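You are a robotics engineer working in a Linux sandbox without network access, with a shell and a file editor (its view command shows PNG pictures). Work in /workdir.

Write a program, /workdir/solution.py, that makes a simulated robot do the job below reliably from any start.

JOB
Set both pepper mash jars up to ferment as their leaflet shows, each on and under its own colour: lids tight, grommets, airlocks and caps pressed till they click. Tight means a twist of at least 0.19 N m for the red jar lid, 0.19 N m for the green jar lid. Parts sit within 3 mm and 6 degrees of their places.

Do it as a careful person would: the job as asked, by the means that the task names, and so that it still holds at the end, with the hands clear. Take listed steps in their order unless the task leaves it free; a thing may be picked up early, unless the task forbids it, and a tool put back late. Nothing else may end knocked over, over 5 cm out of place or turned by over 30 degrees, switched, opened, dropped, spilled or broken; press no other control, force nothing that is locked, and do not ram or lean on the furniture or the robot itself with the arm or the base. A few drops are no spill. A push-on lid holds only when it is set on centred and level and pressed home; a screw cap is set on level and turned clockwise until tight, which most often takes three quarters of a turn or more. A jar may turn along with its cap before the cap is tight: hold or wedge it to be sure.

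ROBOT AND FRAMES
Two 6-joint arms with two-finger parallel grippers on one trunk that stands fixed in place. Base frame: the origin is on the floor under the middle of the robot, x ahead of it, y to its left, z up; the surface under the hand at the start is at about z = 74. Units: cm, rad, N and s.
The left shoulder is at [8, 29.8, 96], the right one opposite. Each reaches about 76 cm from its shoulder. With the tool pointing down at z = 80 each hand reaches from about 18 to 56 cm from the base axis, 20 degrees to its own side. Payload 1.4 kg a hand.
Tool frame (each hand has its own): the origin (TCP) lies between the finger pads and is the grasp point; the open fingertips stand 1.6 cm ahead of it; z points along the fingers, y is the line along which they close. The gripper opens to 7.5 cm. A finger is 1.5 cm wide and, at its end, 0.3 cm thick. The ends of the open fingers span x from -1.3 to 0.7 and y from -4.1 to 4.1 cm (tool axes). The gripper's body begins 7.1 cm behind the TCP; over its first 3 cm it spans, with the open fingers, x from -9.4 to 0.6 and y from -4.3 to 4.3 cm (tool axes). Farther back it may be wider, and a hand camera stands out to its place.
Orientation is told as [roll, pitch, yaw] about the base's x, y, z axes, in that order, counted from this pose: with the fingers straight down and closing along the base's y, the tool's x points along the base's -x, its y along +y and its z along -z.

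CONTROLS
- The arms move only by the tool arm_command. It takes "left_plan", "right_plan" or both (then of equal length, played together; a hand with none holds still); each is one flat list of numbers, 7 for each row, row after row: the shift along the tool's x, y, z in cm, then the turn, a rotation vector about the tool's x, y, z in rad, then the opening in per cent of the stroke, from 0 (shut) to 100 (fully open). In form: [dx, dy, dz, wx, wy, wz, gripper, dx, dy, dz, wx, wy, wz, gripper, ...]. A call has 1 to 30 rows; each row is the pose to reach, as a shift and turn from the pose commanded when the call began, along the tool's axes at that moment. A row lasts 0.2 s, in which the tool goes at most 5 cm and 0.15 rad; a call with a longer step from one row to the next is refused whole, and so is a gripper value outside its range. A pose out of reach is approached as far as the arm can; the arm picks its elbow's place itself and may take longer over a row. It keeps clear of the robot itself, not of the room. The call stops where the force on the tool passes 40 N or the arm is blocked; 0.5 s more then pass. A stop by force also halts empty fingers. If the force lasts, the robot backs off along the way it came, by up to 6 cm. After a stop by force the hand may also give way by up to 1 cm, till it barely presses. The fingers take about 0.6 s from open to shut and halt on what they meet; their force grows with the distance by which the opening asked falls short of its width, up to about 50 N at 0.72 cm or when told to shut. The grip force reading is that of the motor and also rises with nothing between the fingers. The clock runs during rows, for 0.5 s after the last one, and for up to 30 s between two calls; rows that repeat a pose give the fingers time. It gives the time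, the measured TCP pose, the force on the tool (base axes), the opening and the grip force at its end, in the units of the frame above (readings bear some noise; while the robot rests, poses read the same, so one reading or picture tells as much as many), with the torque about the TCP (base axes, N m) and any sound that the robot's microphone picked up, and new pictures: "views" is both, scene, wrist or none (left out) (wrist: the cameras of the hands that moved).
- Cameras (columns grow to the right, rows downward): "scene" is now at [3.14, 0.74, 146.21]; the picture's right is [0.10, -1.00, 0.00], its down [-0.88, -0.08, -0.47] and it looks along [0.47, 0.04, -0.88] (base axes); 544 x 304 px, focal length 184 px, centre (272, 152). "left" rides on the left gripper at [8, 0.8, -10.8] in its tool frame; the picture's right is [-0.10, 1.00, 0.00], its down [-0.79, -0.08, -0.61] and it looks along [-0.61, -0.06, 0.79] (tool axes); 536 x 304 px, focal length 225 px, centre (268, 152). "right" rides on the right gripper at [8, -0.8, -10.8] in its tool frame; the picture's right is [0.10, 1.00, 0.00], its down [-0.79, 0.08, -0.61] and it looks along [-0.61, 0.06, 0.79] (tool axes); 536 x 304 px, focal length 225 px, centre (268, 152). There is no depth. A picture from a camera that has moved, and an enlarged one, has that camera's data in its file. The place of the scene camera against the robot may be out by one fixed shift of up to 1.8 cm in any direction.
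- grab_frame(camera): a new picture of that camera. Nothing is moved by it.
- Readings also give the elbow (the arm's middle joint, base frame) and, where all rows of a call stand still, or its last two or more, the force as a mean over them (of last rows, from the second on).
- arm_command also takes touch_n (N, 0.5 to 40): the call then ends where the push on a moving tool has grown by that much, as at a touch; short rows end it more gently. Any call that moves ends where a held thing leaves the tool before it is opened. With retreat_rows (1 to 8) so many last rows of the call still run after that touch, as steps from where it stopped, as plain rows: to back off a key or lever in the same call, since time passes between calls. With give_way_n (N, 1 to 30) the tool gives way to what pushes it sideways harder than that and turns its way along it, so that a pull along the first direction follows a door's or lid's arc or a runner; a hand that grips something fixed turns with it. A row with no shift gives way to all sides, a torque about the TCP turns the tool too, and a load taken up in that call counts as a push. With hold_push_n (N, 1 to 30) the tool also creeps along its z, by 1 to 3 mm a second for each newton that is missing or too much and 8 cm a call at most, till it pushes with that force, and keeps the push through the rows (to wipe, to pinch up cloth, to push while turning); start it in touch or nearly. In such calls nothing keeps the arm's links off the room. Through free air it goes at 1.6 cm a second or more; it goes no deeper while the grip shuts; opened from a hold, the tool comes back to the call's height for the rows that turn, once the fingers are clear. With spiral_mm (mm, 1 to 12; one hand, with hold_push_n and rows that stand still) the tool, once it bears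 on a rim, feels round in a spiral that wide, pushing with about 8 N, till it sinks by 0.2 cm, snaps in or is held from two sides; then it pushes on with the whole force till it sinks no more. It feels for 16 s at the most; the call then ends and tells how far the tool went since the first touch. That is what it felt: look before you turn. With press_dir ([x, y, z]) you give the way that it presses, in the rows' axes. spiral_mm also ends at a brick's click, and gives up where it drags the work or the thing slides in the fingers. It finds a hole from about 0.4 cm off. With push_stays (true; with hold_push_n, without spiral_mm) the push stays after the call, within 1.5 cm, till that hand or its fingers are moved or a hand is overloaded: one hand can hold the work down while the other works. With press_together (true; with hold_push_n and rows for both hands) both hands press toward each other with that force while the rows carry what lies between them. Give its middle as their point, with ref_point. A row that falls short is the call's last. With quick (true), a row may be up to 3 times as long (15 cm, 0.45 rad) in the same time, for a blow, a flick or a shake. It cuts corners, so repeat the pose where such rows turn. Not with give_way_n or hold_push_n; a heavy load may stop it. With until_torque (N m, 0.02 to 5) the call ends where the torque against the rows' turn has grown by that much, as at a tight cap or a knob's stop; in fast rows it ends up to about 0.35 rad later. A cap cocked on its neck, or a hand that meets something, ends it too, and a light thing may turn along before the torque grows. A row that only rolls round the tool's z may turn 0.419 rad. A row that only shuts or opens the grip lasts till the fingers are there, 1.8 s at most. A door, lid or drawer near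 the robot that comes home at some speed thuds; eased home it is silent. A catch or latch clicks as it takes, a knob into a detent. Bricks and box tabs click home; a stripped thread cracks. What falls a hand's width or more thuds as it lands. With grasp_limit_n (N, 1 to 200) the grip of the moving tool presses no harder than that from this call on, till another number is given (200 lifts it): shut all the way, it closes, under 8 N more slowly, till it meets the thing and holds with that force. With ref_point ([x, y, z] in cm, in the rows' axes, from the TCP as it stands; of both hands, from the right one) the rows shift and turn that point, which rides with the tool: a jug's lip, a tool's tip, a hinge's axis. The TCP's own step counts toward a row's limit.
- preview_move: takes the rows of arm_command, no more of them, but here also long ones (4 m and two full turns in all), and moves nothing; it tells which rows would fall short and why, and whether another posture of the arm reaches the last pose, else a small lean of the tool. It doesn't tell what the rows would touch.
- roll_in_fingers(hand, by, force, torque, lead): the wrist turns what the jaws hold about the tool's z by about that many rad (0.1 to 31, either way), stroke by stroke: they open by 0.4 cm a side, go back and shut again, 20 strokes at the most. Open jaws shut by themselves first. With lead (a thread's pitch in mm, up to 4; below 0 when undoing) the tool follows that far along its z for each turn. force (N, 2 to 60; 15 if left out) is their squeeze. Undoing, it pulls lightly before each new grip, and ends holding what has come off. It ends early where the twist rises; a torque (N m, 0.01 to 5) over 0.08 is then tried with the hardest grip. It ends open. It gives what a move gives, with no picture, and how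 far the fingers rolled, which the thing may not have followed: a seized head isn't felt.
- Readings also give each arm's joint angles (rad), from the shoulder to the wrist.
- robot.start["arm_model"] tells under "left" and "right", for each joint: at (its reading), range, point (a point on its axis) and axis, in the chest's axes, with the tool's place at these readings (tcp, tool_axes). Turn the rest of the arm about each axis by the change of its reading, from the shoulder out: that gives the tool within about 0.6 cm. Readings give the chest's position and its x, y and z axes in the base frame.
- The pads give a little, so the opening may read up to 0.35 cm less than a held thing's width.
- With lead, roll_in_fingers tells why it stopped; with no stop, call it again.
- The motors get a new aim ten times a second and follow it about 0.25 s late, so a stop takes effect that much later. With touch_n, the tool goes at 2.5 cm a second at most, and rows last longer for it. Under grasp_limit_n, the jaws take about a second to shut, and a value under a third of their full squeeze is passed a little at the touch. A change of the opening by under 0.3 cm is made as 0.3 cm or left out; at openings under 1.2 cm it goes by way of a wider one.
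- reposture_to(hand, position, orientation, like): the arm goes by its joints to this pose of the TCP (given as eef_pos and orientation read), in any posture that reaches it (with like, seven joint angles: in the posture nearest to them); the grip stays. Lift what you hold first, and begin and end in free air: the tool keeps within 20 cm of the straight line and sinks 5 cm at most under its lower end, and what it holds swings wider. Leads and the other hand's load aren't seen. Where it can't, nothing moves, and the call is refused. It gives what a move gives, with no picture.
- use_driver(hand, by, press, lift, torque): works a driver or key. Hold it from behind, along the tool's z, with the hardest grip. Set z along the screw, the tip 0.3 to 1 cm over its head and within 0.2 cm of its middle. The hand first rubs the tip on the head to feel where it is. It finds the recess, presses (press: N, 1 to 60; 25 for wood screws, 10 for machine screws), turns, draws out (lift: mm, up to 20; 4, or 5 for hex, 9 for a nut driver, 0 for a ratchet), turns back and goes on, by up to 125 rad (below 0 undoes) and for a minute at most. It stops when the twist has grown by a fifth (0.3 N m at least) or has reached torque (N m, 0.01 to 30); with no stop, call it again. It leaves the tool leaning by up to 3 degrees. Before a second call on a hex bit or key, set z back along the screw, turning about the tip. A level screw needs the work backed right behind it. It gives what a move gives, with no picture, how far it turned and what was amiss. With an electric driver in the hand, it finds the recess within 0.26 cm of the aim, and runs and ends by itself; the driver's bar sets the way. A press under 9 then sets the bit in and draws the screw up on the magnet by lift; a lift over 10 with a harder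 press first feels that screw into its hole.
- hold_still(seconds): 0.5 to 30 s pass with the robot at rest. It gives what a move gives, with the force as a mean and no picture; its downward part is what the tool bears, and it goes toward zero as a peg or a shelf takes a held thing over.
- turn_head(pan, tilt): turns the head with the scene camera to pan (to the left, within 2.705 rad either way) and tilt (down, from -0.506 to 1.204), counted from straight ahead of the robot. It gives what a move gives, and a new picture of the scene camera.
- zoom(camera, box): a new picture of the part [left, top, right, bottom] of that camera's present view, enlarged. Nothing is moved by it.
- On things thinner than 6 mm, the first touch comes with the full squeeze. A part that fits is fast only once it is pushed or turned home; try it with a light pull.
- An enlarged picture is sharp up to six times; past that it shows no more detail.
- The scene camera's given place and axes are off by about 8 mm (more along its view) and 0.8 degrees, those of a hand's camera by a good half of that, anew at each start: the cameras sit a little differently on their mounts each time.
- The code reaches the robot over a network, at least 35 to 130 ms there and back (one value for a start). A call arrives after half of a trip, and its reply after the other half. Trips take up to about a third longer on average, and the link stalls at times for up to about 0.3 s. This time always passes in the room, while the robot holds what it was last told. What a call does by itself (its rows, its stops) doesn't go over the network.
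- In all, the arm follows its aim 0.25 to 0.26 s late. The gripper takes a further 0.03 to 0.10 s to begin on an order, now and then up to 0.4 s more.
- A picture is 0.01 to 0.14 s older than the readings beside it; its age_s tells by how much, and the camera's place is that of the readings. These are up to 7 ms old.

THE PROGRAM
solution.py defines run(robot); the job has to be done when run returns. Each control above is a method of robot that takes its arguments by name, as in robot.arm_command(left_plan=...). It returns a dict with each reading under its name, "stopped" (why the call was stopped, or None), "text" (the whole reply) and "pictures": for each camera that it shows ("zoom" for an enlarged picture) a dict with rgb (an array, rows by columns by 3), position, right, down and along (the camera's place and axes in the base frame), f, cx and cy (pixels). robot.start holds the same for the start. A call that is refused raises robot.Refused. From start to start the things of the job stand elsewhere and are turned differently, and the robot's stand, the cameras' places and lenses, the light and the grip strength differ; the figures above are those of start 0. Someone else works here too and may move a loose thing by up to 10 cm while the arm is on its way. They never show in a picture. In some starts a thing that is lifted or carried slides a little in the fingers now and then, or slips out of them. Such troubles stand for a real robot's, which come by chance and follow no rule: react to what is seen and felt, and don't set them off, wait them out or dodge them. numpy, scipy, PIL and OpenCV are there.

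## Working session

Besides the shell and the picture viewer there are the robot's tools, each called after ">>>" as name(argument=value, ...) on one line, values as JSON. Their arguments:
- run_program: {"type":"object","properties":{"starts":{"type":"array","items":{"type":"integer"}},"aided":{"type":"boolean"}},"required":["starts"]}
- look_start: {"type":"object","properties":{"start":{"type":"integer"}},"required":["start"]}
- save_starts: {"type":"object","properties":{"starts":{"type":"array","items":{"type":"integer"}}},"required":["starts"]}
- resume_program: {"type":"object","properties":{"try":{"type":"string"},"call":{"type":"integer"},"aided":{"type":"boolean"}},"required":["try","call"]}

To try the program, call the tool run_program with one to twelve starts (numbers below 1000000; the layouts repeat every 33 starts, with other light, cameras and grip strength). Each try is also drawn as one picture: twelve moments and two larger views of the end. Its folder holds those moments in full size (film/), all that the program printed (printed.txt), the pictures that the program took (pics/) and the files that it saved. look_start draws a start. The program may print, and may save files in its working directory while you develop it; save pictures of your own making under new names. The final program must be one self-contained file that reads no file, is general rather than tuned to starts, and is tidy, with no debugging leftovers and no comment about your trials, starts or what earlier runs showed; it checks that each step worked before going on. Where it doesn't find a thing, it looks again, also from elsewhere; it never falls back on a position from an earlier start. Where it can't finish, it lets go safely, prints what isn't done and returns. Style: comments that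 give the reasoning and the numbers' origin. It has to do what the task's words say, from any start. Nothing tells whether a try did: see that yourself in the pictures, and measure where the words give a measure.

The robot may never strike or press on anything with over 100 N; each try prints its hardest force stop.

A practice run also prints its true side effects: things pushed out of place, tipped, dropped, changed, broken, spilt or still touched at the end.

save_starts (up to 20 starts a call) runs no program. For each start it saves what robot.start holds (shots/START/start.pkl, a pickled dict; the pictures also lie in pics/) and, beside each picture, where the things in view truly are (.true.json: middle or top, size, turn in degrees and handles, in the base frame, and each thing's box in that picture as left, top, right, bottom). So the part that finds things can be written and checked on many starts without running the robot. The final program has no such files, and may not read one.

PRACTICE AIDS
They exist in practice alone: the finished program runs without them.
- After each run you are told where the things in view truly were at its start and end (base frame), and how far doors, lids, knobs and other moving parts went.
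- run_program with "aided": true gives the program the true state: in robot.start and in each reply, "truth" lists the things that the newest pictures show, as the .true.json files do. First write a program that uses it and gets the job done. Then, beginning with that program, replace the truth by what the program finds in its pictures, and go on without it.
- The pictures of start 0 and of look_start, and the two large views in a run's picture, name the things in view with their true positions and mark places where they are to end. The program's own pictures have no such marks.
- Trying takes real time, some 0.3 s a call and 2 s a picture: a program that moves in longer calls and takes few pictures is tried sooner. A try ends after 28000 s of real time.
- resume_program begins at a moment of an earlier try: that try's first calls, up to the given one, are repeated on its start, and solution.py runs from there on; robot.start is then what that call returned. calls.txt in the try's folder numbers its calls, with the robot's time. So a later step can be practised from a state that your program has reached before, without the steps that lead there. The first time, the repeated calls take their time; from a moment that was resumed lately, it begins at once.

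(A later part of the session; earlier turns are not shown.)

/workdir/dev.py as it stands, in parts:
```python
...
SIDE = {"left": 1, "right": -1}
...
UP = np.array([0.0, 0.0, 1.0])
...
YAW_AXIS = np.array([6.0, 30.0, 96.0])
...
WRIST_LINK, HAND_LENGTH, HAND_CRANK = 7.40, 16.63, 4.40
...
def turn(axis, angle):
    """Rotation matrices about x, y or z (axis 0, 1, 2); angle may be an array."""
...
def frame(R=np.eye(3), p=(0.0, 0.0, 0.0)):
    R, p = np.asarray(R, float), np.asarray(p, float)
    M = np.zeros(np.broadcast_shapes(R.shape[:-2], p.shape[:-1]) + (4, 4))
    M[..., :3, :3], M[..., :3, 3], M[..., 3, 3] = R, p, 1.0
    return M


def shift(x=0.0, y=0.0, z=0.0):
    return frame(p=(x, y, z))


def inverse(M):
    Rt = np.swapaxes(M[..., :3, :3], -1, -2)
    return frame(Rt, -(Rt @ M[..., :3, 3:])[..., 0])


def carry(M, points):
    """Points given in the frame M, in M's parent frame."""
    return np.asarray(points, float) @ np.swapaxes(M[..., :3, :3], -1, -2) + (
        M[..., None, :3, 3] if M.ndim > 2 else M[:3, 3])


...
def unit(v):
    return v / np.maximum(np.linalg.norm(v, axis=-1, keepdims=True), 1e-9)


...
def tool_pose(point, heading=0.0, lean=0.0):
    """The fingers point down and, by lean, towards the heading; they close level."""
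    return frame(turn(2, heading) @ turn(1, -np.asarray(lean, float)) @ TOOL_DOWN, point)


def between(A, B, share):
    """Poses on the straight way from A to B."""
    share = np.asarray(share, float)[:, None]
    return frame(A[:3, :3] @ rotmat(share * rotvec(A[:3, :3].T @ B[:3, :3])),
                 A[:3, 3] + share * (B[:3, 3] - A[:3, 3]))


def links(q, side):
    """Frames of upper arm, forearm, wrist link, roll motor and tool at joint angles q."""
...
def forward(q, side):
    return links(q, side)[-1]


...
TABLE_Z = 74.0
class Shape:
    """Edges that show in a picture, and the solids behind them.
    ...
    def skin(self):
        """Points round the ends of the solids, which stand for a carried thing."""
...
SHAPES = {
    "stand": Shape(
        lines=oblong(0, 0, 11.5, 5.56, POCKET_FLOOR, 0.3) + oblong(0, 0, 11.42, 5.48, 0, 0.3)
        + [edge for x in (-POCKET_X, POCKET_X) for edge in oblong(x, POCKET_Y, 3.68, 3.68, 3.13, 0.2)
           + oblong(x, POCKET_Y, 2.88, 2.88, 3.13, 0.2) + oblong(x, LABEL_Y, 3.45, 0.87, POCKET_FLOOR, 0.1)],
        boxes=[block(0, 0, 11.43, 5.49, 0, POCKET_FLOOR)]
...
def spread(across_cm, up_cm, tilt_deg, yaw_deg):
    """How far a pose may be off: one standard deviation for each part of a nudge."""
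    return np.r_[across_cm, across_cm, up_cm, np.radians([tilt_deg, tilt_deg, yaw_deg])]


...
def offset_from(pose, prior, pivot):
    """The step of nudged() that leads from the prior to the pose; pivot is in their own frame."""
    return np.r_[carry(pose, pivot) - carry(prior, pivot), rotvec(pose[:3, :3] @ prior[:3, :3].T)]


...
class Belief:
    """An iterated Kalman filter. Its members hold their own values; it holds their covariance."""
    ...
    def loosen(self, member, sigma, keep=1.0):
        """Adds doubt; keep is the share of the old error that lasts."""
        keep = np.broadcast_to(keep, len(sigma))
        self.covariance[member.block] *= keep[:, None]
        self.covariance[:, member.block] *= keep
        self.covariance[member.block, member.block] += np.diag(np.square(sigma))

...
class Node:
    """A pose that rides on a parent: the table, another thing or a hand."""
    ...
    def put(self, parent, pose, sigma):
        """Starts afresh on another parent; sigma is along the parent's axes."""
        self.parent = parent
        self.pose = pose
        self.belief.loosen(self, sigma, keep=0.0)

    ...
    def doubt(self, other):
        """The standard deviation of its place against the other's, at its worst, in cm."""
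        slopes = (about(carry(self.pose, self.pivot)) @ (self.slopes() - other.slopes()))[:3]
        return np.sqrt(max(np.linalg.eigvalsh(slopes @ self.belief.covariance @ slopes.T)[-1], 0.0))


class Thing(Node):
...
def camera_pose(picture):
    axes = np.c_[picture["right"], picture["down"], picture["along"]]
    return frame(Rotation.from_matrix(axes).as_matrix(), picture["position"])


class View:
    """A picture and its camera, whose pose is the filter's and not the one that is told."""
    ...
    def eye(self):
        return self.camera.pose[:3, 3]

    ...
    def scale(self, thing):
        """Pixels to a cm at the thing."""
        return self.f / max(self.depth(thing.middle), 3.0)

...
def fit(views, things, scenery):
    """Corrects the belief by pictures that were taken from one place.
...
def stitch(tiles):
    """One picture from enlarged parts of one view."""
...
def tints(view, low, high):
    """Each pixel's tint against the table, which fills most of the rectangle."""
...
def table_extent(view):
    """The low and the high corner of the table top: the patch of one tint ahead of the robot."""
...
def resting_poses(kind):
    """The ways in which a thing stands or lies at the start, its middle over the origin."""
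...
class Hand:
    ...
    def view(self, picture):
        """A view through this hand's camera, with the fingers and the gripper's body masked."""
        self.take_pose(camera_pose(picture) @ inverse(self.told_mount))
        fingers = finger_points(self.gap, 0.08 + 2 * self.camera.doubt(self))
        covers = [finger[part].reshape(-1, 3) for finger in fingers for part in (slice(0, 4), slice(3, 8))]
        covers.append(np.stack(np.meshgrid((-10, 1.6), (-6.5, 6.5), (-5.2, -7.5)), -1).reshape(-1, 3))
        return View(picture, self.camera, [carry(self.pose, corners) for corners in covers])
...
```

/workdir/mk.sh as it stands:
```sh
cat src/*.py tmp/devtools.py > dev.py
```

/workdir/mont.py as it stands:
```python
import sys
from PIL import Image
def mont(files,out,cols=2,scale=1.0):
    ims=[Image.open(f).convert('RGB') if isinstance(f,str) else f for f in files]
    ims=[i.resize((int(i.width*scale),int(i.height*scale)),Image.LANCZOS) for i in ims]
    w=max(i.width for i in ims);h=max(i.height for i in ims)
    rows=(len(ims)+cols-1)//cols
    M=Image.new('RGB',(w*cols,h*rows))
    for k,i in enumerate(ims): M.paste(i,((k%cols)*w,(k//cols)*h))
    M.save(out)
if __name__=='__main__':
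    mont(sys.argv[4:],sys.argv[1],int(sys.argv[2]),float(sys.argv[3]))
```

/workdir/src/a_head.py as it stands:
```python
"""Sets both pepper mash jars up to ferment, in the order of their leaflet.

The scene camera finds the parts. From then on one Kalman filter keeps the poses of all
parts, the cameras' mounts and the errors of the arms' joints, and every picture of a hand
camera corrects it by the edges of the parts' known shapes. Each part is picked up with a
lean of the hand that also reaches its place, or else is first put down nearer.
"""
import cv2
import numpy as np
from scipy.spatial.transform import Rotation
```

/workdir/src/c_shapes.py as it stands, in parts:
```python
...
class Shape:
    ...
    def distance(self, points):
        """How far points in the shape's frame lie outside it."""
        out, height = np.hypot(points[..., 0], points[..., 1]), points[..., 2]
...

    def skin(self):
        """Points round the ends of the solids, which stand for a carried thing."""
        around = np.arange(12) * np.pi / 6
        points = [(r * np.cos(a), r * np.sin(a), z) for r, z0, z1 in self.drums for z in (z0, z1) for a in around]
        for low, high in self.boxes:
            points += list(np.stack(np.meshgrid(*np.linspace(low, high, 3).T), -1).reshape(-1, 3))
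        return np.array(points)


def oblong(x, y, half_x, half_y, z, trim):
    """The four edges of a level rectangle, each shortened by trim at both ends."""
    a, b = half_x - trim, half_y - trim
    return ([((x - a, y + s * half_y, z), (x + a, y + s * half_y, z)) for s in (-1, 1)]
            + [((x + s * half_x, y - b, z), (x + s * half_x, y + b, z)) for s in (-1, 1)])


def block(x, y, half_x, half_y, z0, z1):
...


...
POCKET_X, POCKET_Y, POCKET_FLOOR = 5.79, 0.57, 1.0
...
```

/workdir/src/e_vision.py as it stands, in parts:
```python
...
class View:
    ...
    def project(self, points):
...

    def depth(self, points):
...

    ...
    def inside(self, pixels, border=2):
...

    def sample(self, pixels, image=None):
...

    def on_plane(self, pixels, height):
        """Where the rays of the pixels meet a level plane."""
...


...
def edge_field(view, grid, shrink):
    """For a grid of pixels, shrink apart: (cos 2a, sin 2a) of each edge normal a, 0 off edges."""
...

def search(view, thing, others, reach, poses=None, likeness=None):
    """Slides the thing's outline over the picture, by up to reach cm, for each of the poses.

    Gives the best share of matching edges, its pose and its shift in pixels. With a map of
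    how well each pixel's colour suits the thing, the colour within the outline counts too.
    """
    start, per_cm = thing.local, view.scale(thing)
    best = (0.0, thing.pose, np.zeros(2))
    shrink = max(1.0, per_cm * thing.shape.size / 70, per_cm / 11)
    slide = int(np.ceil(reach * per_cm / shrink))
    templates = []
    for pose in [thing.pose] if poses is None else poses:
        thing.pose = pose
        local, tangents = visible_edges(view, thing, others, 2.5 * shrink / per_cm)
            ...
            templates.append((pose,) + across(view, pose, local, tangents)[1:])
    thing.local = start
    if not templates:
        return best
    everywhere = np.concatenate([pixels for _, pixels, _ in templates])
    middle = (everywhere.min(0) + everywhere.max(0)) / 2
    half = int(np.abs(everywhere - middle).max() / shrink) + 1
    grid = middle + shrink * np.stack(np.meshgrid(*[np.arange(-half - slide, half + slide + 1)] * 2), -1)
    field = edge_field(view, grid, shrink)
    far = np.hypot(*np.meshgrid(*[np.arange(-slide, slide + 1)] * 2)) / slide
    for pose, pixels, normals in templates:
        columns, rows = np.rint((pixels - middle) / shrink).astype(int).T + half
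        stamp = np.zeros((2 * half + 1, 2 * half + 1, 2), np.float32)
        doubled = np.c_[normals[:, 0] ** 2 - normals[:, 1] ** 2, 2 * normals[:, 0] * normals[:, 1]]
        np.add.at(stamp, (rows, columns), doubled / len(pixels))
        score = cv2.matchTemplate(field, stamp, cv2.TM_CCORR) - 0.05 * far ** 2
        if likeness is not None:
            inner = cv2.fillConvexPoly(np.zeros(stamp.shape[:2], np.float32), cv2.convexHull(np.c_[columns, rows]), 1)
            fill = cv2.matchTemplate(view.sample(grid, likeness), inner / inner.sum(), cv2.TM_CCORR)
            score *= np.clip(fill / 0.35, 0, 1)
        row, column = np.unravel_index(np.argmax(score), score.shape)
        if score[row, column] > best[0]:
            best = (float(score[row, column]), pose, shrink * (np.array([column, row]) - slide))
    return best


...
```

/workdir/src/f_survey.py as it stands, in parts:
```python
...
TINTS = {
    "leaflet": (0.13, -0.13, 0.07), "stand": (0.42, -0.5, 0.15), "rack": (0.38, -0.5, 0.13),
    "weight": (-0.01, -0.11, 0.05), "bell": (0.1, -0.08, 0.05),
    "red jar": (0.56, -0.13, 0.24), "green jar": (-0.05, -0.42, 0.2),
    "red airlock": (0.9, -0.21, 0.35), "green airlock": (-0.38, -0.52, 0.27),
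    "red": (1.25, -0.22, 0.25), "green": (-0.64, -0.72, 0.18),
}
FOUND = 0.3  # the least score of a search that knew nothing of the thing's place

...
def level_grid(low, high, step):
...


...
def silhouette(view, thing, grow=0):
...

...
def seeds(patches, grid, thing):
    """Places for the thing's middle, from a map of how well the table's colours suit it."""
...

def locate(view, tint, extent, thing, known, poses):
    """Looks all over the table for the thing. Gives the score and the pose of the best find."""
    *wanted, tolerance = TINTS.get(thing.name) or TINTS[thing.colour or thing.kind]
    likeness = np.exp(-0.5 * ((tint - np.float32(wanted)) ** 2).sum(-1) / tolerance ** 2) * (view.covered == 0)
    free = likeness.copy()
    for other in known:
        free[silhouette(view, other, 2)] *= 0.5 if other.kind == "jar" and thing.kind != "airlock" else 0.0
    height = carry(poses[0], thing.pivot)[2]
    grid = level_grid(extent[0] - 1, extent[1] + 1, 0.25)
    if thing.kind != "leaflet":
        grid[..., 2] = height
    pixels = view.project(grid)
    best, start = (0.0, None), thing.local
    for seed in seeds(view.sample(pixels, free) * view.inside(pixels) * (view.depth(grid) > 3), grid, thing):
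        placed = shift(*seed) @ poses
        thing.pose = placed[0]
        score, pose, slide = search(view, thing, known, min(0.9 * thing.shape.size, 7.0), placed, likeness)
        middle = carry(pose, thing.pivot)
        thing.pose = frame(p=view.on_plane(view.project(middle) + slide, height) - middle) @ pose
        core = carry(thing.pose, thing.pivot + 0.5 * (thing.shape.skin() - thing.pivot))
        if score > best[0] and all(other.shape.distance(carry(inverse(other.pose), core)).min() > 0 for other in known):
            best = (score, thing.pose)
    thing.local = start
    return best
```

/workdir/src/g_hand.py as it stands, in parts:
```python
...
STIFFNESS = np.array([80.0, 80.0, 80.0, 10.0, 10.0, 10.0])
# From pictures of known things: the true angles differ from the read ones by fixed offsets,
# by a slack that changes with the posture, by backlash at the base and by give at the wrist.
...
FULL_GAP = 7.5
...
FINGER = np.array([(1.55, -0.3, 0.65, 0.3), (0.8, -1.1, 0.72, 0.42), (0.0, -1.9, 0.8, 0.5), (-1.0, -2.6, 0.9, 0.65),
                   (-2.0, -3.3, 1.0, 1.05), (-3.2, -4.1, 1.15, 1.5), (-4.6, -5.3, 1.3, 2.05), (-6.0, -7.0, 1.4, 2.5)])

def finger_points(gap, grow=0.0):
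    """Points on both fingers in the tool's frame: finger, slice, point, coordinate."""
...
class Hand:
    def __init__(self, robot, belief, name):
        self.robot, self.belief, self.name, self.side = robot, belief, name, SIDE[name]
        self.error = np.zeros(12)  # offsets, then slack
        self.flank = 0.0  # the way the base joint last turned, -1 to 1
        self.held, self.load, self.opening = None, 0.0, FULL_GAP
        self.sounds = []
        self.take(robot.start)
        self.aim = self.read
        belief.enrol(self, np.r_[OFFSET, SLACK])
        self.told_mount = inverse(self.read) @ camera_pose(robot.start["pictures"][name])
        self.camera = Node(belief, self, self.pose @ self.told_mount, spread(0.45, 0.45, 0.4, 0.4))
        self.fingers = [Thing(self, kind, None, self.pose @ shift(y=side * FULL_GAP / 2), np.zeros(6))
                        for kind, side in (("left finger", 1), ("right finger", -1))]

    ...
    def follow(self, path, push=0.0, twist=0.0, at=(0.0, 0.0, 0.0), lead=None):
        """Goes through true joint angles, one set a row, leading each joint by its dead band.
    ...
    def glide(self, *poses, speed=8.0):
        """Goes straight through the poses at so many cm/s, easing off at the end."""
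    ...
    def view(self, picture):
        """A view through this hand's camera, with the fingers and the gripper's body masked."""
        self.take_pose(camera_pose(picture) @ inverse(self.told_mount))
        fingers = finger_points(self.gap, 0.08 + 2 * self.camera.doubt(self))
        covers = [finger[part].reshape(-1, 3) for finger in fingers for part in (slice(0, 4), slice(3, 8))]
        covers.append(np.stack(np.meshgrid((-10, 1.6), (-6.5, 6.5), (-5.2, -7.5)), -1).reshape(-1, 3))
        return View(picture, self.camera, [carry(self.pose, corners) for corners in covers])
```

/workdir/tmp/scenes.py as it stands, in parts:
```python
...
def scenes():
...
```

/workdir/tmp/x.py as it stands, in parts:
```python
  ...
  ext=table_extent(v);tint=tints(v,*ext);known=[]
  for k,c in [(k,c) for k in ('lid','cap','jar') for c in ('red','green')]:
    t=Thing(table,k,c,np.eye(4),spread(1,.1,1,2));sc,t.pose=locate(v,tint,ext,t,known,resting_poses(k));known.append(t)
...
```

View /workdir/tmp/a.png

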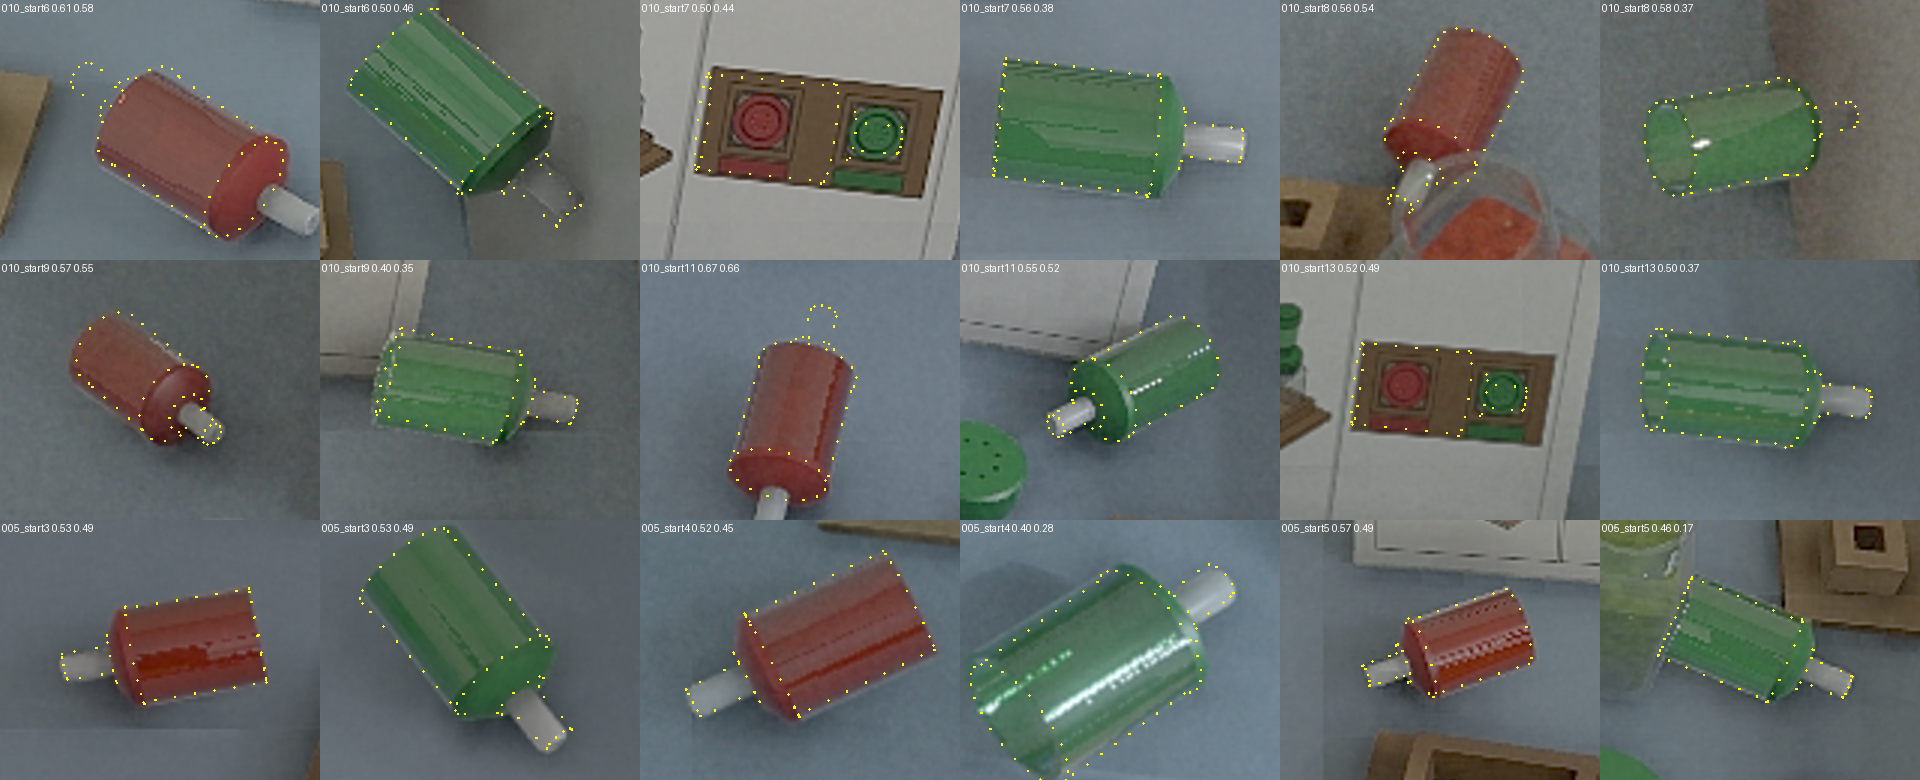

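```bash
cd /workdir && python3 - <<'E'
s=open('src/e_vision.py').read()
s=s.replace("poses=None, likeness=None):","poses=None, patches=()):")
s=s.replace('''    Gives the best share of matching edges, its pose and its shift in pixels. With a map of
    how well each pixel's colour suits the thing, the colour within the outline counts too.
''','''    Gives the best share of matching edges, its pose and its shift in pixels. A patch is a map
    of how well the pixels suit one of the thing's colours, the points that have this colour,
    and the share of the score that is left if they don't show it.
''')
a=s.index('        if likeness is not None:');b=s.index('        row, column = np.unravel_index(np.argmax(score)')
s=s[:a]+'''        for likeness, points, rest in patches:
            spots = np.clip(np.rint((view.project(carry(pose, points)) - middle) / shrink).astype(int) + half, 0, 2 * half)
            fill = sum(likeness[y:y + len(score), x:x + len(score)] for x, y in spots) / len(spots)
            score *= np.minimum(rest + fill / 0.35, 1)
'''+s[b:]
s=s.replace('''    field = edge_field(view, grid, shrink)
''','''    field = edge_field(view, grid, shrink)
    patches = [(view.sample(grid, likeness), points, rest) for likeness, points, rest in patches]
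''')
open('src/e_vision.py','w').write(s)
s=open('src/f_survey.py').read()
s=s.replace('''FOUND = 0.3''','''# Where a thing shows a tint that isn't simply that of its core: the main tint comes first.
# The labels tell the stand's ends apart, and the white stem those of an airlock.
PATCHES = {
    "jar": [(None, block(0, 0, 2.0, 2.0, 1.0, 5.2))],
    "airlock": [(None, block(0, 0, 0.8, 0.8, 2.8, 6.2)), ("stem", block(0, 0, 0.1, 0.1, 0.3, 1.1))],
    "stand": [(None, block(0, POCKET_Y, 10.5, 3.0, 1.0, 1.0)), ("red", block(-POCKET_X, -4.8, 3.2, 0.1, 1.0, 1.0)),
              ("green", block(POCKET_X, -4.8, 3.2, 0.1, 1.0, 1.0))],
}
FOUND = 0.3''')
s=s.replace('''"bell": (0.1, -0.08, 0.05),''','''"bell": (0.1, -0.08, 0.05), "stem": (0.12, -0.09, 0.07),''')
a=s.index('def locate(')
s=s[:a]+'''def locate(view, tint, extent, thing, known, poses):
    """Looks all over the table for the thing. Gives the score and the pose of the best find."""
    core = thing.pivot + 0.5 * (np.array([thing.shape.low, thing.shape.high]) - thing.pivot)
    patches = []
    for name, box in PATCHES.get(thing.kind, [(None, core)]):
        *wanted, tolerance = TINTS.get(name or thing.name) or TINTS[thing.colour]
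        likeness = np.exp(-0.5 * ((tint - np.float32(wanted)) ** 2).sum(-1) / tolerance ** 2) * (view.covered == 0)
        patches.append((likeness, lattice(*box), 0.5 if name else 0.0))
    free = patches[0][0].copy()
    for other in known:
        free[silhouette(view, other, 2)] *= 0.5 if other.kind == "jar" and thing.kind != "airlock" else 0.0
    height = carry(poses[0], thing.pivot)[2]
    grid = level_grid(extent[0] - 1, extent[1] + 1, 0.25)
    if thing.kind != "leaflet":
        grid[..., 2] = height
    pixels = view.project(grid)
    best, start = (0.0, None), thing.local
    for seed in seeds(view.sample(pixels, free) * view.inside(pixels) * (view.depth(grid) > 3), grid, thing):
        for reach in (min(0.9 * thing.shape.size, 7.0), 1.5):  # once more, as the perspective has changed
            thing.pose = shift(*seed) @ poses[0]
            score, pose, slide = search(view, thing, known, reach, shift(*seed) @ poses, patches)
            seed = view.on_plane(view.project(carry(pose, thing.pivot)) + slide, height)[:2]
            thing.pose = shift(*seed - carry(pose, thing.pivot)[:2]) @ pose
            if score < 0.5 * max(best[0], FOUND):
                break
        points = carry(thing.pose, lattice(*core))
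        if score > best[0] and all(other.shape.distance(carry(inverse(other.pose), points)).min() > 0 for other in known):
            best = (score, thing.pose)
    thing.local = start
    return best
'''
open('src/f_survey.py','w').write(s)
s=open('src/c_shapes.py').read()
s=s.replace('''            points += list(np.stack(np.meshgrid(*np.linspace(low, high, 3).T), -1).reshape(-1, 3))
''','''            points += list(lattice(low, high))
''')
s=s.replace('''def oblong(''','''def lattice(low, high):
    """27 points that fill a box."""
    return np.stack(np.meshgrid(*np.linspace(low, high, 3).T), -1).reshape(-1, 3)


def oblong(''',1)
open('src/c_shapes.py','w').write(s)
E
sh mk.sh; ./py tmp/sv.py; sed -i "s/for k,c in \[(k,c) for k in ('lid','cap','jar')/for k,c in [('leaflet',None)]+[(k,c) for k in ('lid','cap','jar')/" tmp/x.py; ./py tmp/x.py
```

```text
010_start6 11s [63.  73.5]  lea 79, sta 82, rac 89, rac 87,rlid 92,glid 90,rcap 91,gcap 88,rjar 57,gjar 47,rgro 89,ggro 90,rair 57,gair 49, wei 76, wei 75, bel 81, bel 75 low []
010_start7 12s [63.   74.25]  lea 78, sta 81, rac 88, rac 84,rlid 93,glid 90,rcap 90,gcap 85,rjar 54,gjar 62,rgro 85,ggro 89,rair 45,gair 57, wei 75, wei 68, bel 80, bel 71 low []
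010_start8 12s [63.25 73.25]  lea 79, sta 81, rac 84, rac 78,rlid 89,glid 88,rcap 83,gcap 82,rjar 52,gjar 41,rgro 80,ggro 87,rair 57,gair 58, wei 75, wei 73, bel 76, bel 70 low [('red airlock', 0.54)]
010_start9 11s [64.25 74.  ]  lea 69, sta 79, rac 85, rac 80,rlid 90,glid 88,rcap 88,gcap 84,rjar 56,gjar 50,rgro 85,ggro 87,rair 57,gair 40, wei 72, wei 72, bel 74, bel 72 low []
010_start11 10s [63.25 73.  ]  lea 80, sta 82, rac 82, rac 64,rlid 92,glid 89,rcap 88,gcap 85,rjar 58,gjar 62,rgro 90,ggro 85,rair 67,gair 55, wei 74, wei 69, bel 73, bel 73 low []
010_start13 11s [63.75 73.5 ]  lea 76, sta 83, rac 85, rac 83,rlid 56,glid 89,rcap 88,gcap 85,rjar 55,gjar 48,rgro 88,ggro 87,rair 46,gair 49, wei 70, wei 62, bel 68, bel 76 low []
005_start0 9s [62.75 74.  ]  lea 77, sta 84, rac 86, rac 84,rlid 92,glid 90,rcap 89,gcap 83,rjar 67,gjar 39,rgro 88,ggro 84,rair 43,gair 60, wei 71, wei 7 !!84, bel 26 !!4, bel 73 low [('bell', 0.18)]
005_start1 10s [65.  74.5]  lea 84, sta 83, rac 85, rac 82,rlid 93,glid 85,rcap 82,gcap 76,rjar 11 !!96,gjar 49,rgro 87,ggro 85,rair 65,gair 59, wei 72, wei 67, bel 19 !!81, bel 19 !!81 low []
005_start2 8s [63.   73.75]  lea 83, sta 82, rac 83, rac 83,rlid 92,glid 90,rcap 87,gcap 87,rjar 42,gjar 46,rgro 86,ggro 87,rair 26 !!67,gair 64, wei 71, wei 63, bel 71, bel 67 low [('red airlock', 0.0)]
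005_start3 10s [64.25 74.25]  lea 84, sta 81, rac 84, rac 79,rlid 78,glid 90,rcap 89,gcap 86,rjar 49,gjar 62,rgro 88,ggro 85,rair 57,gair 52, wei 71, wei 53, bel 72, bel 70 low [('red jar', 0.55)]
005_start4 10s [64.25 74.25]  lea 80, sta 81, rac 86, rac 82,rlid 90,glid 90,rcap 82,gcap 84,rjar 52,gjar 43,rgro 88,ggro 88,rair 52,gair 40, wei 73, wei 70, bel 73, bel 68 low [('red jar', 0.48)]
005_start5 9s [62.5 73. ]  lea 84, sta 85, rac 85, rac 84,rlid 92,glid 91,rcap 92,gcap 88,rjar 52,gjar 56,rgro 90,ggro 88,rair 57,gair 47, wei 73, wei 63, bel 76, bel 70 low []
```

View /workdir/tmp/a.png

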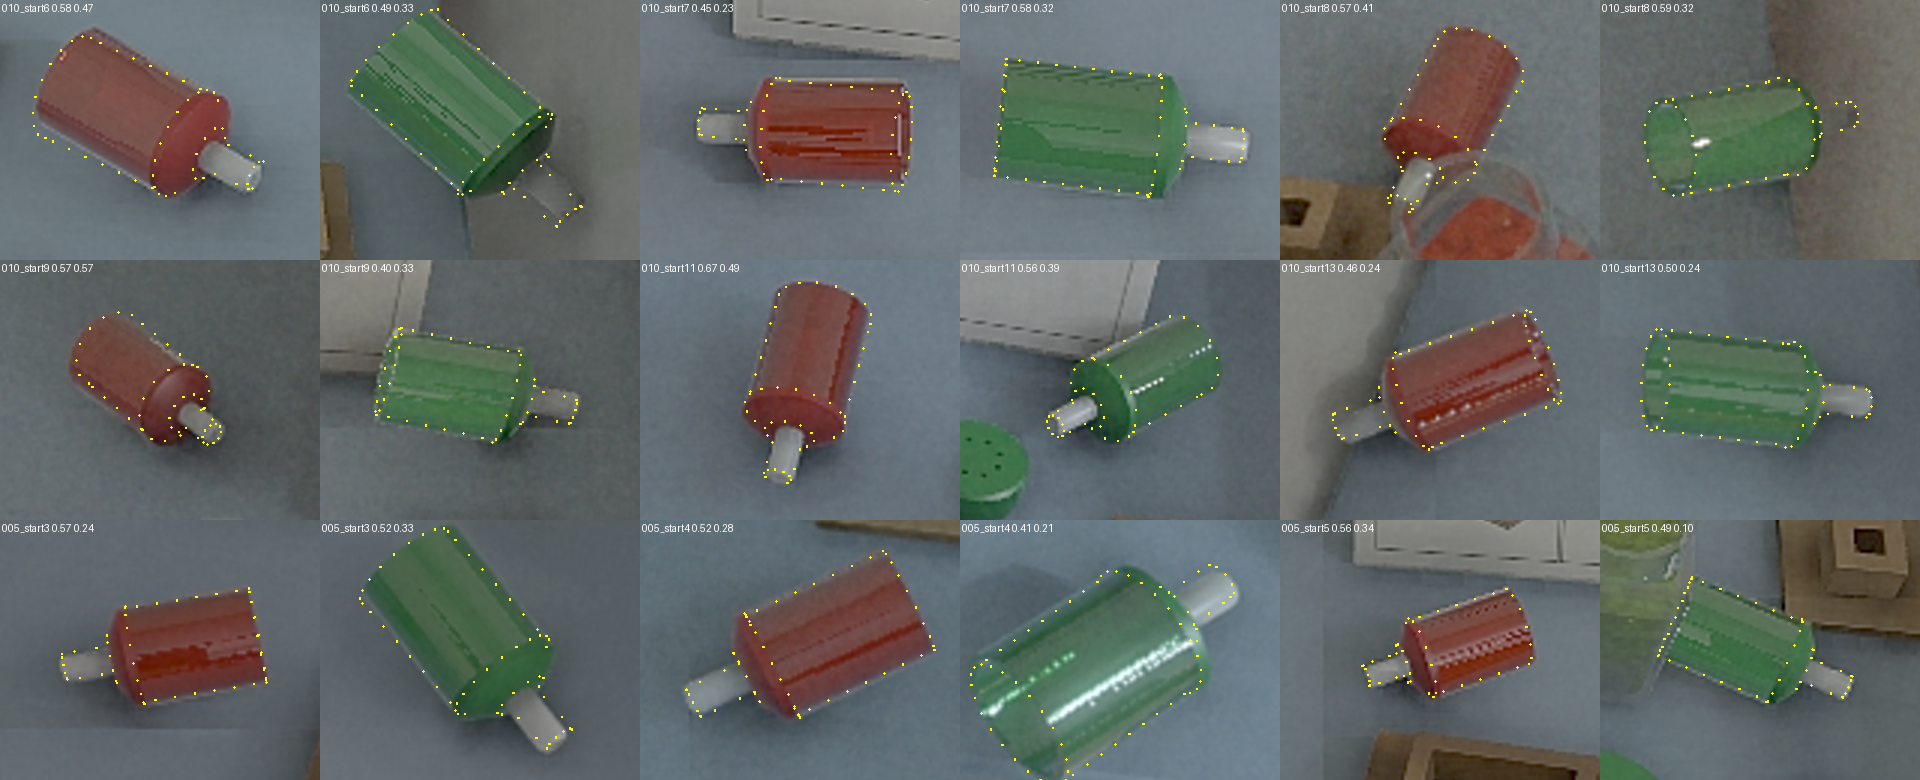

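```bash
cd /workdir && sed -i 's/"stem": (0.12, -0.09, 0.07)/"stem": (0.12, -0.09, 0.05)/' src/f_survey.py
grep -n "def zoom_at" -A8 tmp/calib_prog.py; python3 - <<'E'
import pickle
log=pickle.load(open('/workdir/runs/011_start11/log.pkl','rb'))
print(log[-3][1]['text'][:900])
E
```

```text
533:def zoom_at(robot,cam,pic,p,mag):
534-    d=np.array(p)-pic['position'];z=d@pic['along']
535-    u=pic['cx']+pic['f']*(d@pic['right'])/z;v=pic['cy']+pic['f']*(d@pic['down'])/z
536-    H,W=pic['rgb'].shape[:2];w=W/mag/2;h=H/mag/2
537-    u=np.clip(u,w,W-w);v=np.clip(v,h,H-h)
538-    return robot.zoom(camera=cam,box=[int(u-w),int(v-h),int(u+w),int(v+h)])
539-from PIL import Image,ImageDraw
540-KIND={'jar stand':'stand','airlock rack':'rack','jar lid':'lid','grommet':'grommet','airlock cap':'cap','airlock bell':'bell','glass weight':'weight','mash jar':'jar','airlock':'airlock'}
541-def true_things(ts):
clock: 203.7
left_eef_pos: [37.96, 5.59, 75.53]
left_orientation: [-0.002, -0.541, 0.002]
left_contact_force: [-5.6, 2.9, 13.5]
left_mean force: [-2.74, 1.09, 7.76]
left_moment: [-0.02, 0.08, 0.04]
left_finger_gap: 0.0
left_grasp_force: 0.0
left_joint angles: [0.731, 0.599, 0.0, 2.065, 0.058, 1.922, 0.656]
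left_elbow: [18.59, 18.7, 117.82]
right_eef_pos: [24.21, -32.89, 113.09]
right_orientation: [-0.003, -0.666, 0.011]
right_contact_force: [0.5, 0.5, 1.0]
right_mean force: [0.2, -0.03, -0.05]
right_moment: [-0.01, 0.01, 0.03]
right_finger_gap: 7.49
right_grasp_force: 0.1
right_joint angles: [-0.248, -0.555, 0.0, 1.662, 1.386, 1.415, -0.204]
right_elbow: [-5.58, -27.09, 118.41]
left joints allow a turn about the tool's z of: [2.793, -1.396]
chest position: [-0.01, 0.0, 96.0]
chest axes: [[1.0, 0.0, 0.0003], [0.0, 1.0, 0.0], [-0.0003, 0.0, 1.0]]
head pan, tilt: [-0.044, 0.986]
stops so fa
```

```bash
cd /workdir && cat > src/h_bench.py <<'E'


# ---------------------------------------------------------------------------
# The bench: what stands where, how to look at it, and how to get about without touching it
# ---------------------------------------------------------------------------

# Balls that stand for an arm, by pictures of it: link (see links()), centre and radius.
BALLS = ([(0, (0, 0, z), 4.8) for z in (11, 17, 22)] + [(1, (0, 0, 0), 5.8)]
         + [(1, (-1, 0, z), 4.8) for z in (6, 11, 16, 21)] + [(2, (0, 0, 0), 4.6)]
         + [(2, (x, 0, WRIST_LINK), 3.8) for x in (0, -4, -7.5)]
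         + [(4, (-HAND_CRANK, 0, z), 3.3) for z in (-11, -14)]
         + [(4, (x, y, -8.2), 1.9) for x in (-7.9, -4.4, -0.9) for y in (-3, 0, 3)]
         + [(4, (x, 0, -12.3), 1.2) for x in (1, 3.5, 6)] + [(4, (8.7, 0, -11.7), 2.4)])
RADII = np.array([radius for _, _, radius in BALLS])
FAR = 4.0  # distances are of no interest beyond this

PARTS = ([("leaflet", None), ("stand", None), ("rack", None), ("rack", None)]
         + [(kind, colour) for kind in ("lid", "cap", "jar", "grommet", "airlock") for colour in ("red", "green")]
         + [("weight", None), ("weight", None), ("bell", None), ("bell", None)])  # the surest finds first


def balls(q, side):
    frames = links(q, side)
    return np.stack([(frames[link] @ np.r_[centre, 1.0])[..., :3] for link, centre, _ in BALLS], -2)


def parked(hand):
    """High and to the side, where an arm hides nothing from the scene camera."""
    return tool_pose((24, 32 * hand.side - 1, 113), 0.0, np.radians(38))


class Trouble(Exception):
    """A step went wrong in a way that calls for a new look at the table."""


class Bench:
    def __init__(self, robot):
        self.robot, self.belief = robot, Belief()
        self.hands = [Hand(robot, self.belief, name) for name in SIDE]
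        # The scene camera's error along the table is booked on the table and all that is on it.
        self.table = Node(self.belief, None, np.eye(4), spread(0.9, 0.1, 0.05, 0.7))
        self.parts = [Thing(self.table, kind, colour, np.eye(4), np.zeros(6)) for kind, colour in PARTS]
        self.known = []
        self.random = np.random.default_rng(0)
        for hand in self.hands:
            fit([hand.view(robot.start["pictures"][hand.name])], hand.fingers, [])
            hand.glide(parked(hand), speed=15)
        picture = robot.turn_head(pan=0.13, tilt=0.98)["pictures"]["scene"]
        self.camera = Node(self.belief, self.table, camera_pose(picture), spread(0.01, 0.8, 0.7, 0.01))
        self.overview = View(picture, self.camera)
        self.extent = table_extent(self.overview)
        self.furnish()
        self.survey()

    def furnish(self):
        """A wall runs along the table's left and far edges, and a fridge stands at its right."""
        (near, right), (far, left) = self.extent
        SHAPES["top"] = Shape(boxes=[np.array([(near, right, 0), (far, left, TABLE_Z)])])
        SHAPES["walls"] = Shape(boxes=np.array([[(-99, left + 0.5, 0), (199, 199, 199)], [(far, -199, 0), (199, 199, 199)],
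                                                [(near - 6, -199, 0), (199, right - 2.5, 87)]]))
        SHAPES["plate"] = Shape(boxes=[np.array([(-30, -42, 80), (16, 42, 89)])])  # the arms stand on it
        self.top, self.walls, self.plate = (Thing(self.table, kind, None, self.table.pose, np.zeros(6))
                                            for kind in ("top", "walls", "plate"))

    def loose(self, part):
        return part.parent is self.table

    def survey(self):
        """Checks all things in an enlarged scene picture and looks for those that are missing."""
        for hand in self.hands:
            self.travel(hand, parked(hand))
        low, high = self.extent
        pixels = self.overview.project(lattice(np.r_[low, TABLE_Z], np.r_[high, TABLE_Z + 9]))
        size = np.array([self.overview.width, self.overview.height])
        tile = size // 4
        counts = np.minimum(np.ceil(np.ptp(pixels, axis=0) / tile).astype(int), 4)
        corner = np.clip((pixels.min(0) + pixels.max(0) - counts * tile) // 2, 0, size - counts * tile).astype(int)
        view = View(stitch([self.robot.zoom(camera="scene", box=np.r_[at, at + tile].tolist())["pictures"]["zoom"]
                            for at in corner + tile * np.array(list(np.ndindex(*counts)))]), self.camera)
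        first = not self.known
        for part in filter(self.loose, self.known):
            self.belief.loosen(part, spread(0.3, 0, 0, 3))
        for part, share in fit([view], self.known, self.known).items():
            if share < 0.3 and self.loose(part):
                self.known.remove(part)
        self.find(view)
        if first:
            self.extent = table_extent(view)
            self.furnish()

    def find(self, view):
        tint, found = tints(view, *self.extent), []
        for part in self.parts:
            if part not in self.known:
                score, pose = locate(view, tint, self.extent, part, self.known, resting_poses(part.kind))
                if score > FOUND:
                    part.put(self.table, pose, spread(0.5, 0.1, 1.0, 3) if part.kind == "leaflet" else spread(0.5, 0.02, 0.2, 5))
                    self.known.append(part)
                    found.append(part)
        fit([view], found, self.known)

    def look(self, hand, *focus, wide=False):
        """Fits an enlarged picture round the things, and with wide the whole picture too."""
        told = hand.picture
        sketch = View(told, hand.camera)
        pixels = sketch.project(np.concatenate([carry(thing.pose, thing.shape.skin()) for thing in focus]))
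        size = np.array([sketch.width, sketch.height])
        border = sketch.scale(focus[0]) * (0.8 + 2 * focus[0].doubt(hand))
        box = np.rint(size * np.clip(((np.ptp(pixels, axis=0) + 2 * border) / size).max(), 0.2, 0.7))
        corner = np.clip((pixels.min(0) + pixels.max(0) - box) // 2, 0, size - box)
        pictures = [self.robot.zoom(camera=hand.name, box=np.r_[corner, corner + box].astype(int).tolist())["pictures"]["zoom"]]
        if wide:
            pictures.append(self.robot.grab_frame(camera=hand.name)["pictures"][hand.name])
        return fit([hand.view(picture) for picture in pictures], self.known + hand.fingers * (hand.gap > 7.4),
                   self.known + [self.plate])

    def clearance(self, hand, q, gap, spare=()):
        """For each set of joint angles the least distance between the arm and anything else.

        The fingers and what they hold may touch the things to spare.
        """
        tips = finger_points(gap).reshape(-1, 3)
        if hand.held:
            tips = np.r_[tips, carry(hand.held.local, hand.held.shape.skin())]
        arm = balls(q, hand.side)
        points = np.concatenate([arm, carry(forward(q, hand.side), tips)], 1)
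        radii = np.r_[RADII, np.zeros(len(tips))]
        other, = (other for other in self.hands if other is not hand)
        theirs = np.r_[balls(other.angles, other.side), [other.pose[:3, 3] - 2 * other.pose[:3, 2]]]
        apart = cdist(arm.reshape(-1, 3), theirs) - np.r_[RADII, 6.0]
        least = np.minimum((apart.min(1).reshape(len(q), -1) - RADII).min(1) - 1.5, FAR)
        for thing in self.known + [self.top, self.walls, self.plate]:
            if thing is not hand.held:
                count = len(RADII) if thing in spare else len(radii)
                rows, columns = np.nonzero(cdist(points[:, :count].reshape(-1, 3), [thing.middle]).reshape(len(q), -1)
                                           < radii[:count] + thing.shape.size + FAR)
                distance = thing.shape.distance(carry(inverse(thing.pose), points[rows, columns])) - radii[columns]
                np.minimum.at(least, rows, distance)
        return least

    def detours(self, hand, start, goal):
        """Ways to the goal as lists of poses: straight, up and over, and then by chance."""
        yield [goal]
        shoulder = YAW_AXIS * [1, hand.side, 1]

        def moved(pose, height, back):
            towards = unit((shoulder - pose[:3, 3]) * [1, 1, 0])
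            return frame(p=back * towards + max(height - pose[2, 3], 0) * UP) @ pose

        for height in range(80, 110, 4):
            for leave, arrive in ((0, 0), (0, 7), (7, 0), (7, 7), (15, 15)):
                yield [moved(start, height, leave), moved(goal, height, arrive), goal]
        lean = np.arccos(np.clip(-start[2, 2], -1, 1))
        for _ in range(300):
            bearing, radius = self.random.uniform(-1.2, 0.4) * hand.side, self.random.uniform(22, 50)
            point = shoulder + (radius * np.cos(bearing), radius * np.sin(bearing), self.random.uniform(-10, 14))
            via = tool_pose(point, bearing + self.random.uniform(-0.4, 0.4), lean if hand.load else self.random.uniform(0.2, 1.0))
            height, back = self.random.uniform(76, 98), self.random.uniform(0, 8)
            yield [moved(start, height, back), via, moved(goal, height, back), goal]

    def travel(self, hand, goal, spare=()):
        """Goes to the goal with room to spare, and the slower the less room there is."""
        start = hand.pose
        if np.linalg.norm(goal - start) < 1.0:
            return hand.glide(goal)
        gap = max(hand.gap, hand.opening)
        ends, limits = hand.reach(np.array([start, goal]))
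        room_at_ends = self.clearance(hand, ends, gap, spare)
        for wish in (2.5, 1.2):
            for corners in self.detours(hand, start, goal):
                legs = [np.linalg.norm(offset_from(b, a, np.zeros(3)) * [1, 1, 1, 22, 22, 22]) for a, b in zip([start] + corners, corners)]
                poses = np.concatenate([between(a, b, np.linspace(0, 1, int(leg) + 2)[1:])
                                        for a, b, leg in zip([start] + corners, corners, legs)])
                q, margin = hand.reach(poses)
                if margin.min() < min(0.06, limits.min() - 0.01):
                    continue
                way = np.concatenate([sum(legs[:i]) + np.linspace(0, leg, int(leg) + 2)[1:] for i, leg in enumerate(legs)])
                room = self.clearance(hand, q, gap, spare)
                needed = np.minimum(room_at_ends[0] + 0.12 * way, room_at_ends[1] + 0.12 * (way[-1] - way)) - 0.25
                if (room > np.minimum(needed, wish)).all():
                    to_corner = np.abs(way[:, None] - np.cumsum([0] + legs)).min(1)
                    speed = np.minimum(np.minimum(5 + 5 * np.maximum(room, 0), 5 + 3 * to_corner), 14 if hand.load else 21)
                    clock = np.cumsum(np.diff(np.r_[0, way]) / speed)
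                    ticks = np.linspace(0, clock[-1], int(clock[-1] / 0.2) + 2)[1:]
                    q = np.r_[[hand.angles], q]
                    return hand.follow(np.stack([np.interp(ticks, np.r_[0, clock], angle) for angle in q.T], 1))
        raise Trouble(f"no free way for the {hand.name} hand")
E
python3 - <<'E'
s=open('/workdir/src/a_head.py').read()
s=s.replace("from scipy.spatial.transform","from scipy.spatial.distance import cdist\nfrom scipy.spatial.transform")
open('/workdir/src/a_head.py','w').write(s)
s=open('/workdir/src/g_hand.py').read()
s=s.replace('''        self.told_mount = inverse(self.read) @ camera_pose(robot.start["pictures"][name])
''','''        self.picture = robot.start["pictures"][name]
        self.told_mount = inverse(self.read) @ camera_pose(self.picture)
''')
s=s.replace("(-4.6, -5.3, 1.3, 2.05), (-6.0, -7.0, 1.4, 2.5)])","(-4.6, -6.0, 1.3, 2.05), (-6.0, -8.5, 1.4, 2.5)])")
s=s.replace("(-6.5, 6.5), (-5.2, -7.5))","(-6.5, 6.5), (-6.2, -7.5))")
open('/workdir/src/g_hand.py','w').write(s)
E
cat > src/i_grips.py <<'E'


# ---------------------------------------------------------------------------
# Choosing a hand and a grip that suit both the part's place and its goal
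# ---------------------------------------------------------------------------

PINCH = np.array([0.15, 0.0, 1.15])  # the point of the tool that goes on a part's axis

# The width between the pads, and how high over the table the fingertips are when they pick
# the part up. They stay clear of the lid under a grommet and of the shoulders of a jar.
GRIPS = {"jar": (4.84, 7.65), "weight": (1.44, 1.05), "lid": (5.56, 0.35), "grommet": (2.38, 0.72),
         "airlock": (3.25, 0.45), "bell": (2.22, 1.9), "cap": (3.94, 0.35)}
AIRLOCK_WAIST = 4.6  # the middle of its barrel
SPINS = np.radians(np.arange(0, 360, 6))


def opening_for(part):
    return min(GRIPS[part.kind][0] + 1.7, FULL_GAP)


def leans_for(part):
    """The angles between the fingers and the part's axis that are tried."""
    if part.kind == "airlock":  # it lies, so 90 degrees is straight from above
        return np.radians(np.r_[np.arange(45, 156, 5), -np.arange(45, 156, 5)])
    return np.radians(np.arange(0, 81, 5))


def holds(part, leans):
    """The tool's poses in the part's frame."""
    poses = tool_pose(np.zeros(3), 0.0, leans)
    poses[:, :3, 3] = -poses[:, :3, :3] @ PINCH
    tips = carry(poses, finger_points(0).reshape(-1, 3))
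    if part.kind == "airlock":
        side = np.sign(leans)
        poses[:, 0, 3] += side * (SHAPES["airlock"].high[0] - GRIPS["airlock"][1] - (side[:, None] * tips[..., 0]).max(1))
        poses[:, 2, 3] += AIRLOCK_WAIST
    else:
        poses[:, 2, 3] += GRIPS[part.kind][1] - tips[..., 2].min(1)
    return poses


def spun(pose, spins):
    return pose @ frame(turn(2, spins))


def stances(part, pose, leans):
    """The part's pose turned about its axis in each way that it can be held: lean, spin, 4, 4."""
    if abs(pose[2, 2]) > 0.7:
        return np.broadcast_to(spun(pose, SPINS), (len(leans), len(SPINS), 4, 4))
    level = np.arctan2(-pose[2, 1], -pose[2, 0])  # its x then points down, and the fingers close level
    return spun(pose, level + np.pi * (leans < 0)[:, None] + np.radians([0, -10, 10]))


def ease(bench, hand, part, tools, spare, limit=600):
    """How well the arm takes each of the tool poses: 1 is with ease, under 0 not at all."""
    flat = tools.reshape(-1, 4, 4)
    q, margin = hand.reach(flat)
    # Past the limits, the wrist should not be bent far aside and the fingers should close level.
    score = np.minimum((margin - 0.04) / 0.25, 1) - 0.15 * (q[:, 4] - np.pi / 2) ** 2 - 0.02 * q[:, 5] ** 2 - np.abs(flat[:, 2, 1])
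    chosen = np.flatnonzero(score > 0)
    for some in np.array_split(chosen, len(chosen) // limit + 1) if len(chosen) else ():
        room = bench.clearance(hand, q[some], opening_for(part), spare)
        score[some] = np.where(room > 0.15, score[some] * (np.minimum(room / 1.5, 1) * 0.9 + 0.1 * room / FAR), room - 0.15)
    return score.reshape(tools.shape[:-2])
E
sh mk.sh
```

```text
(no output)
```

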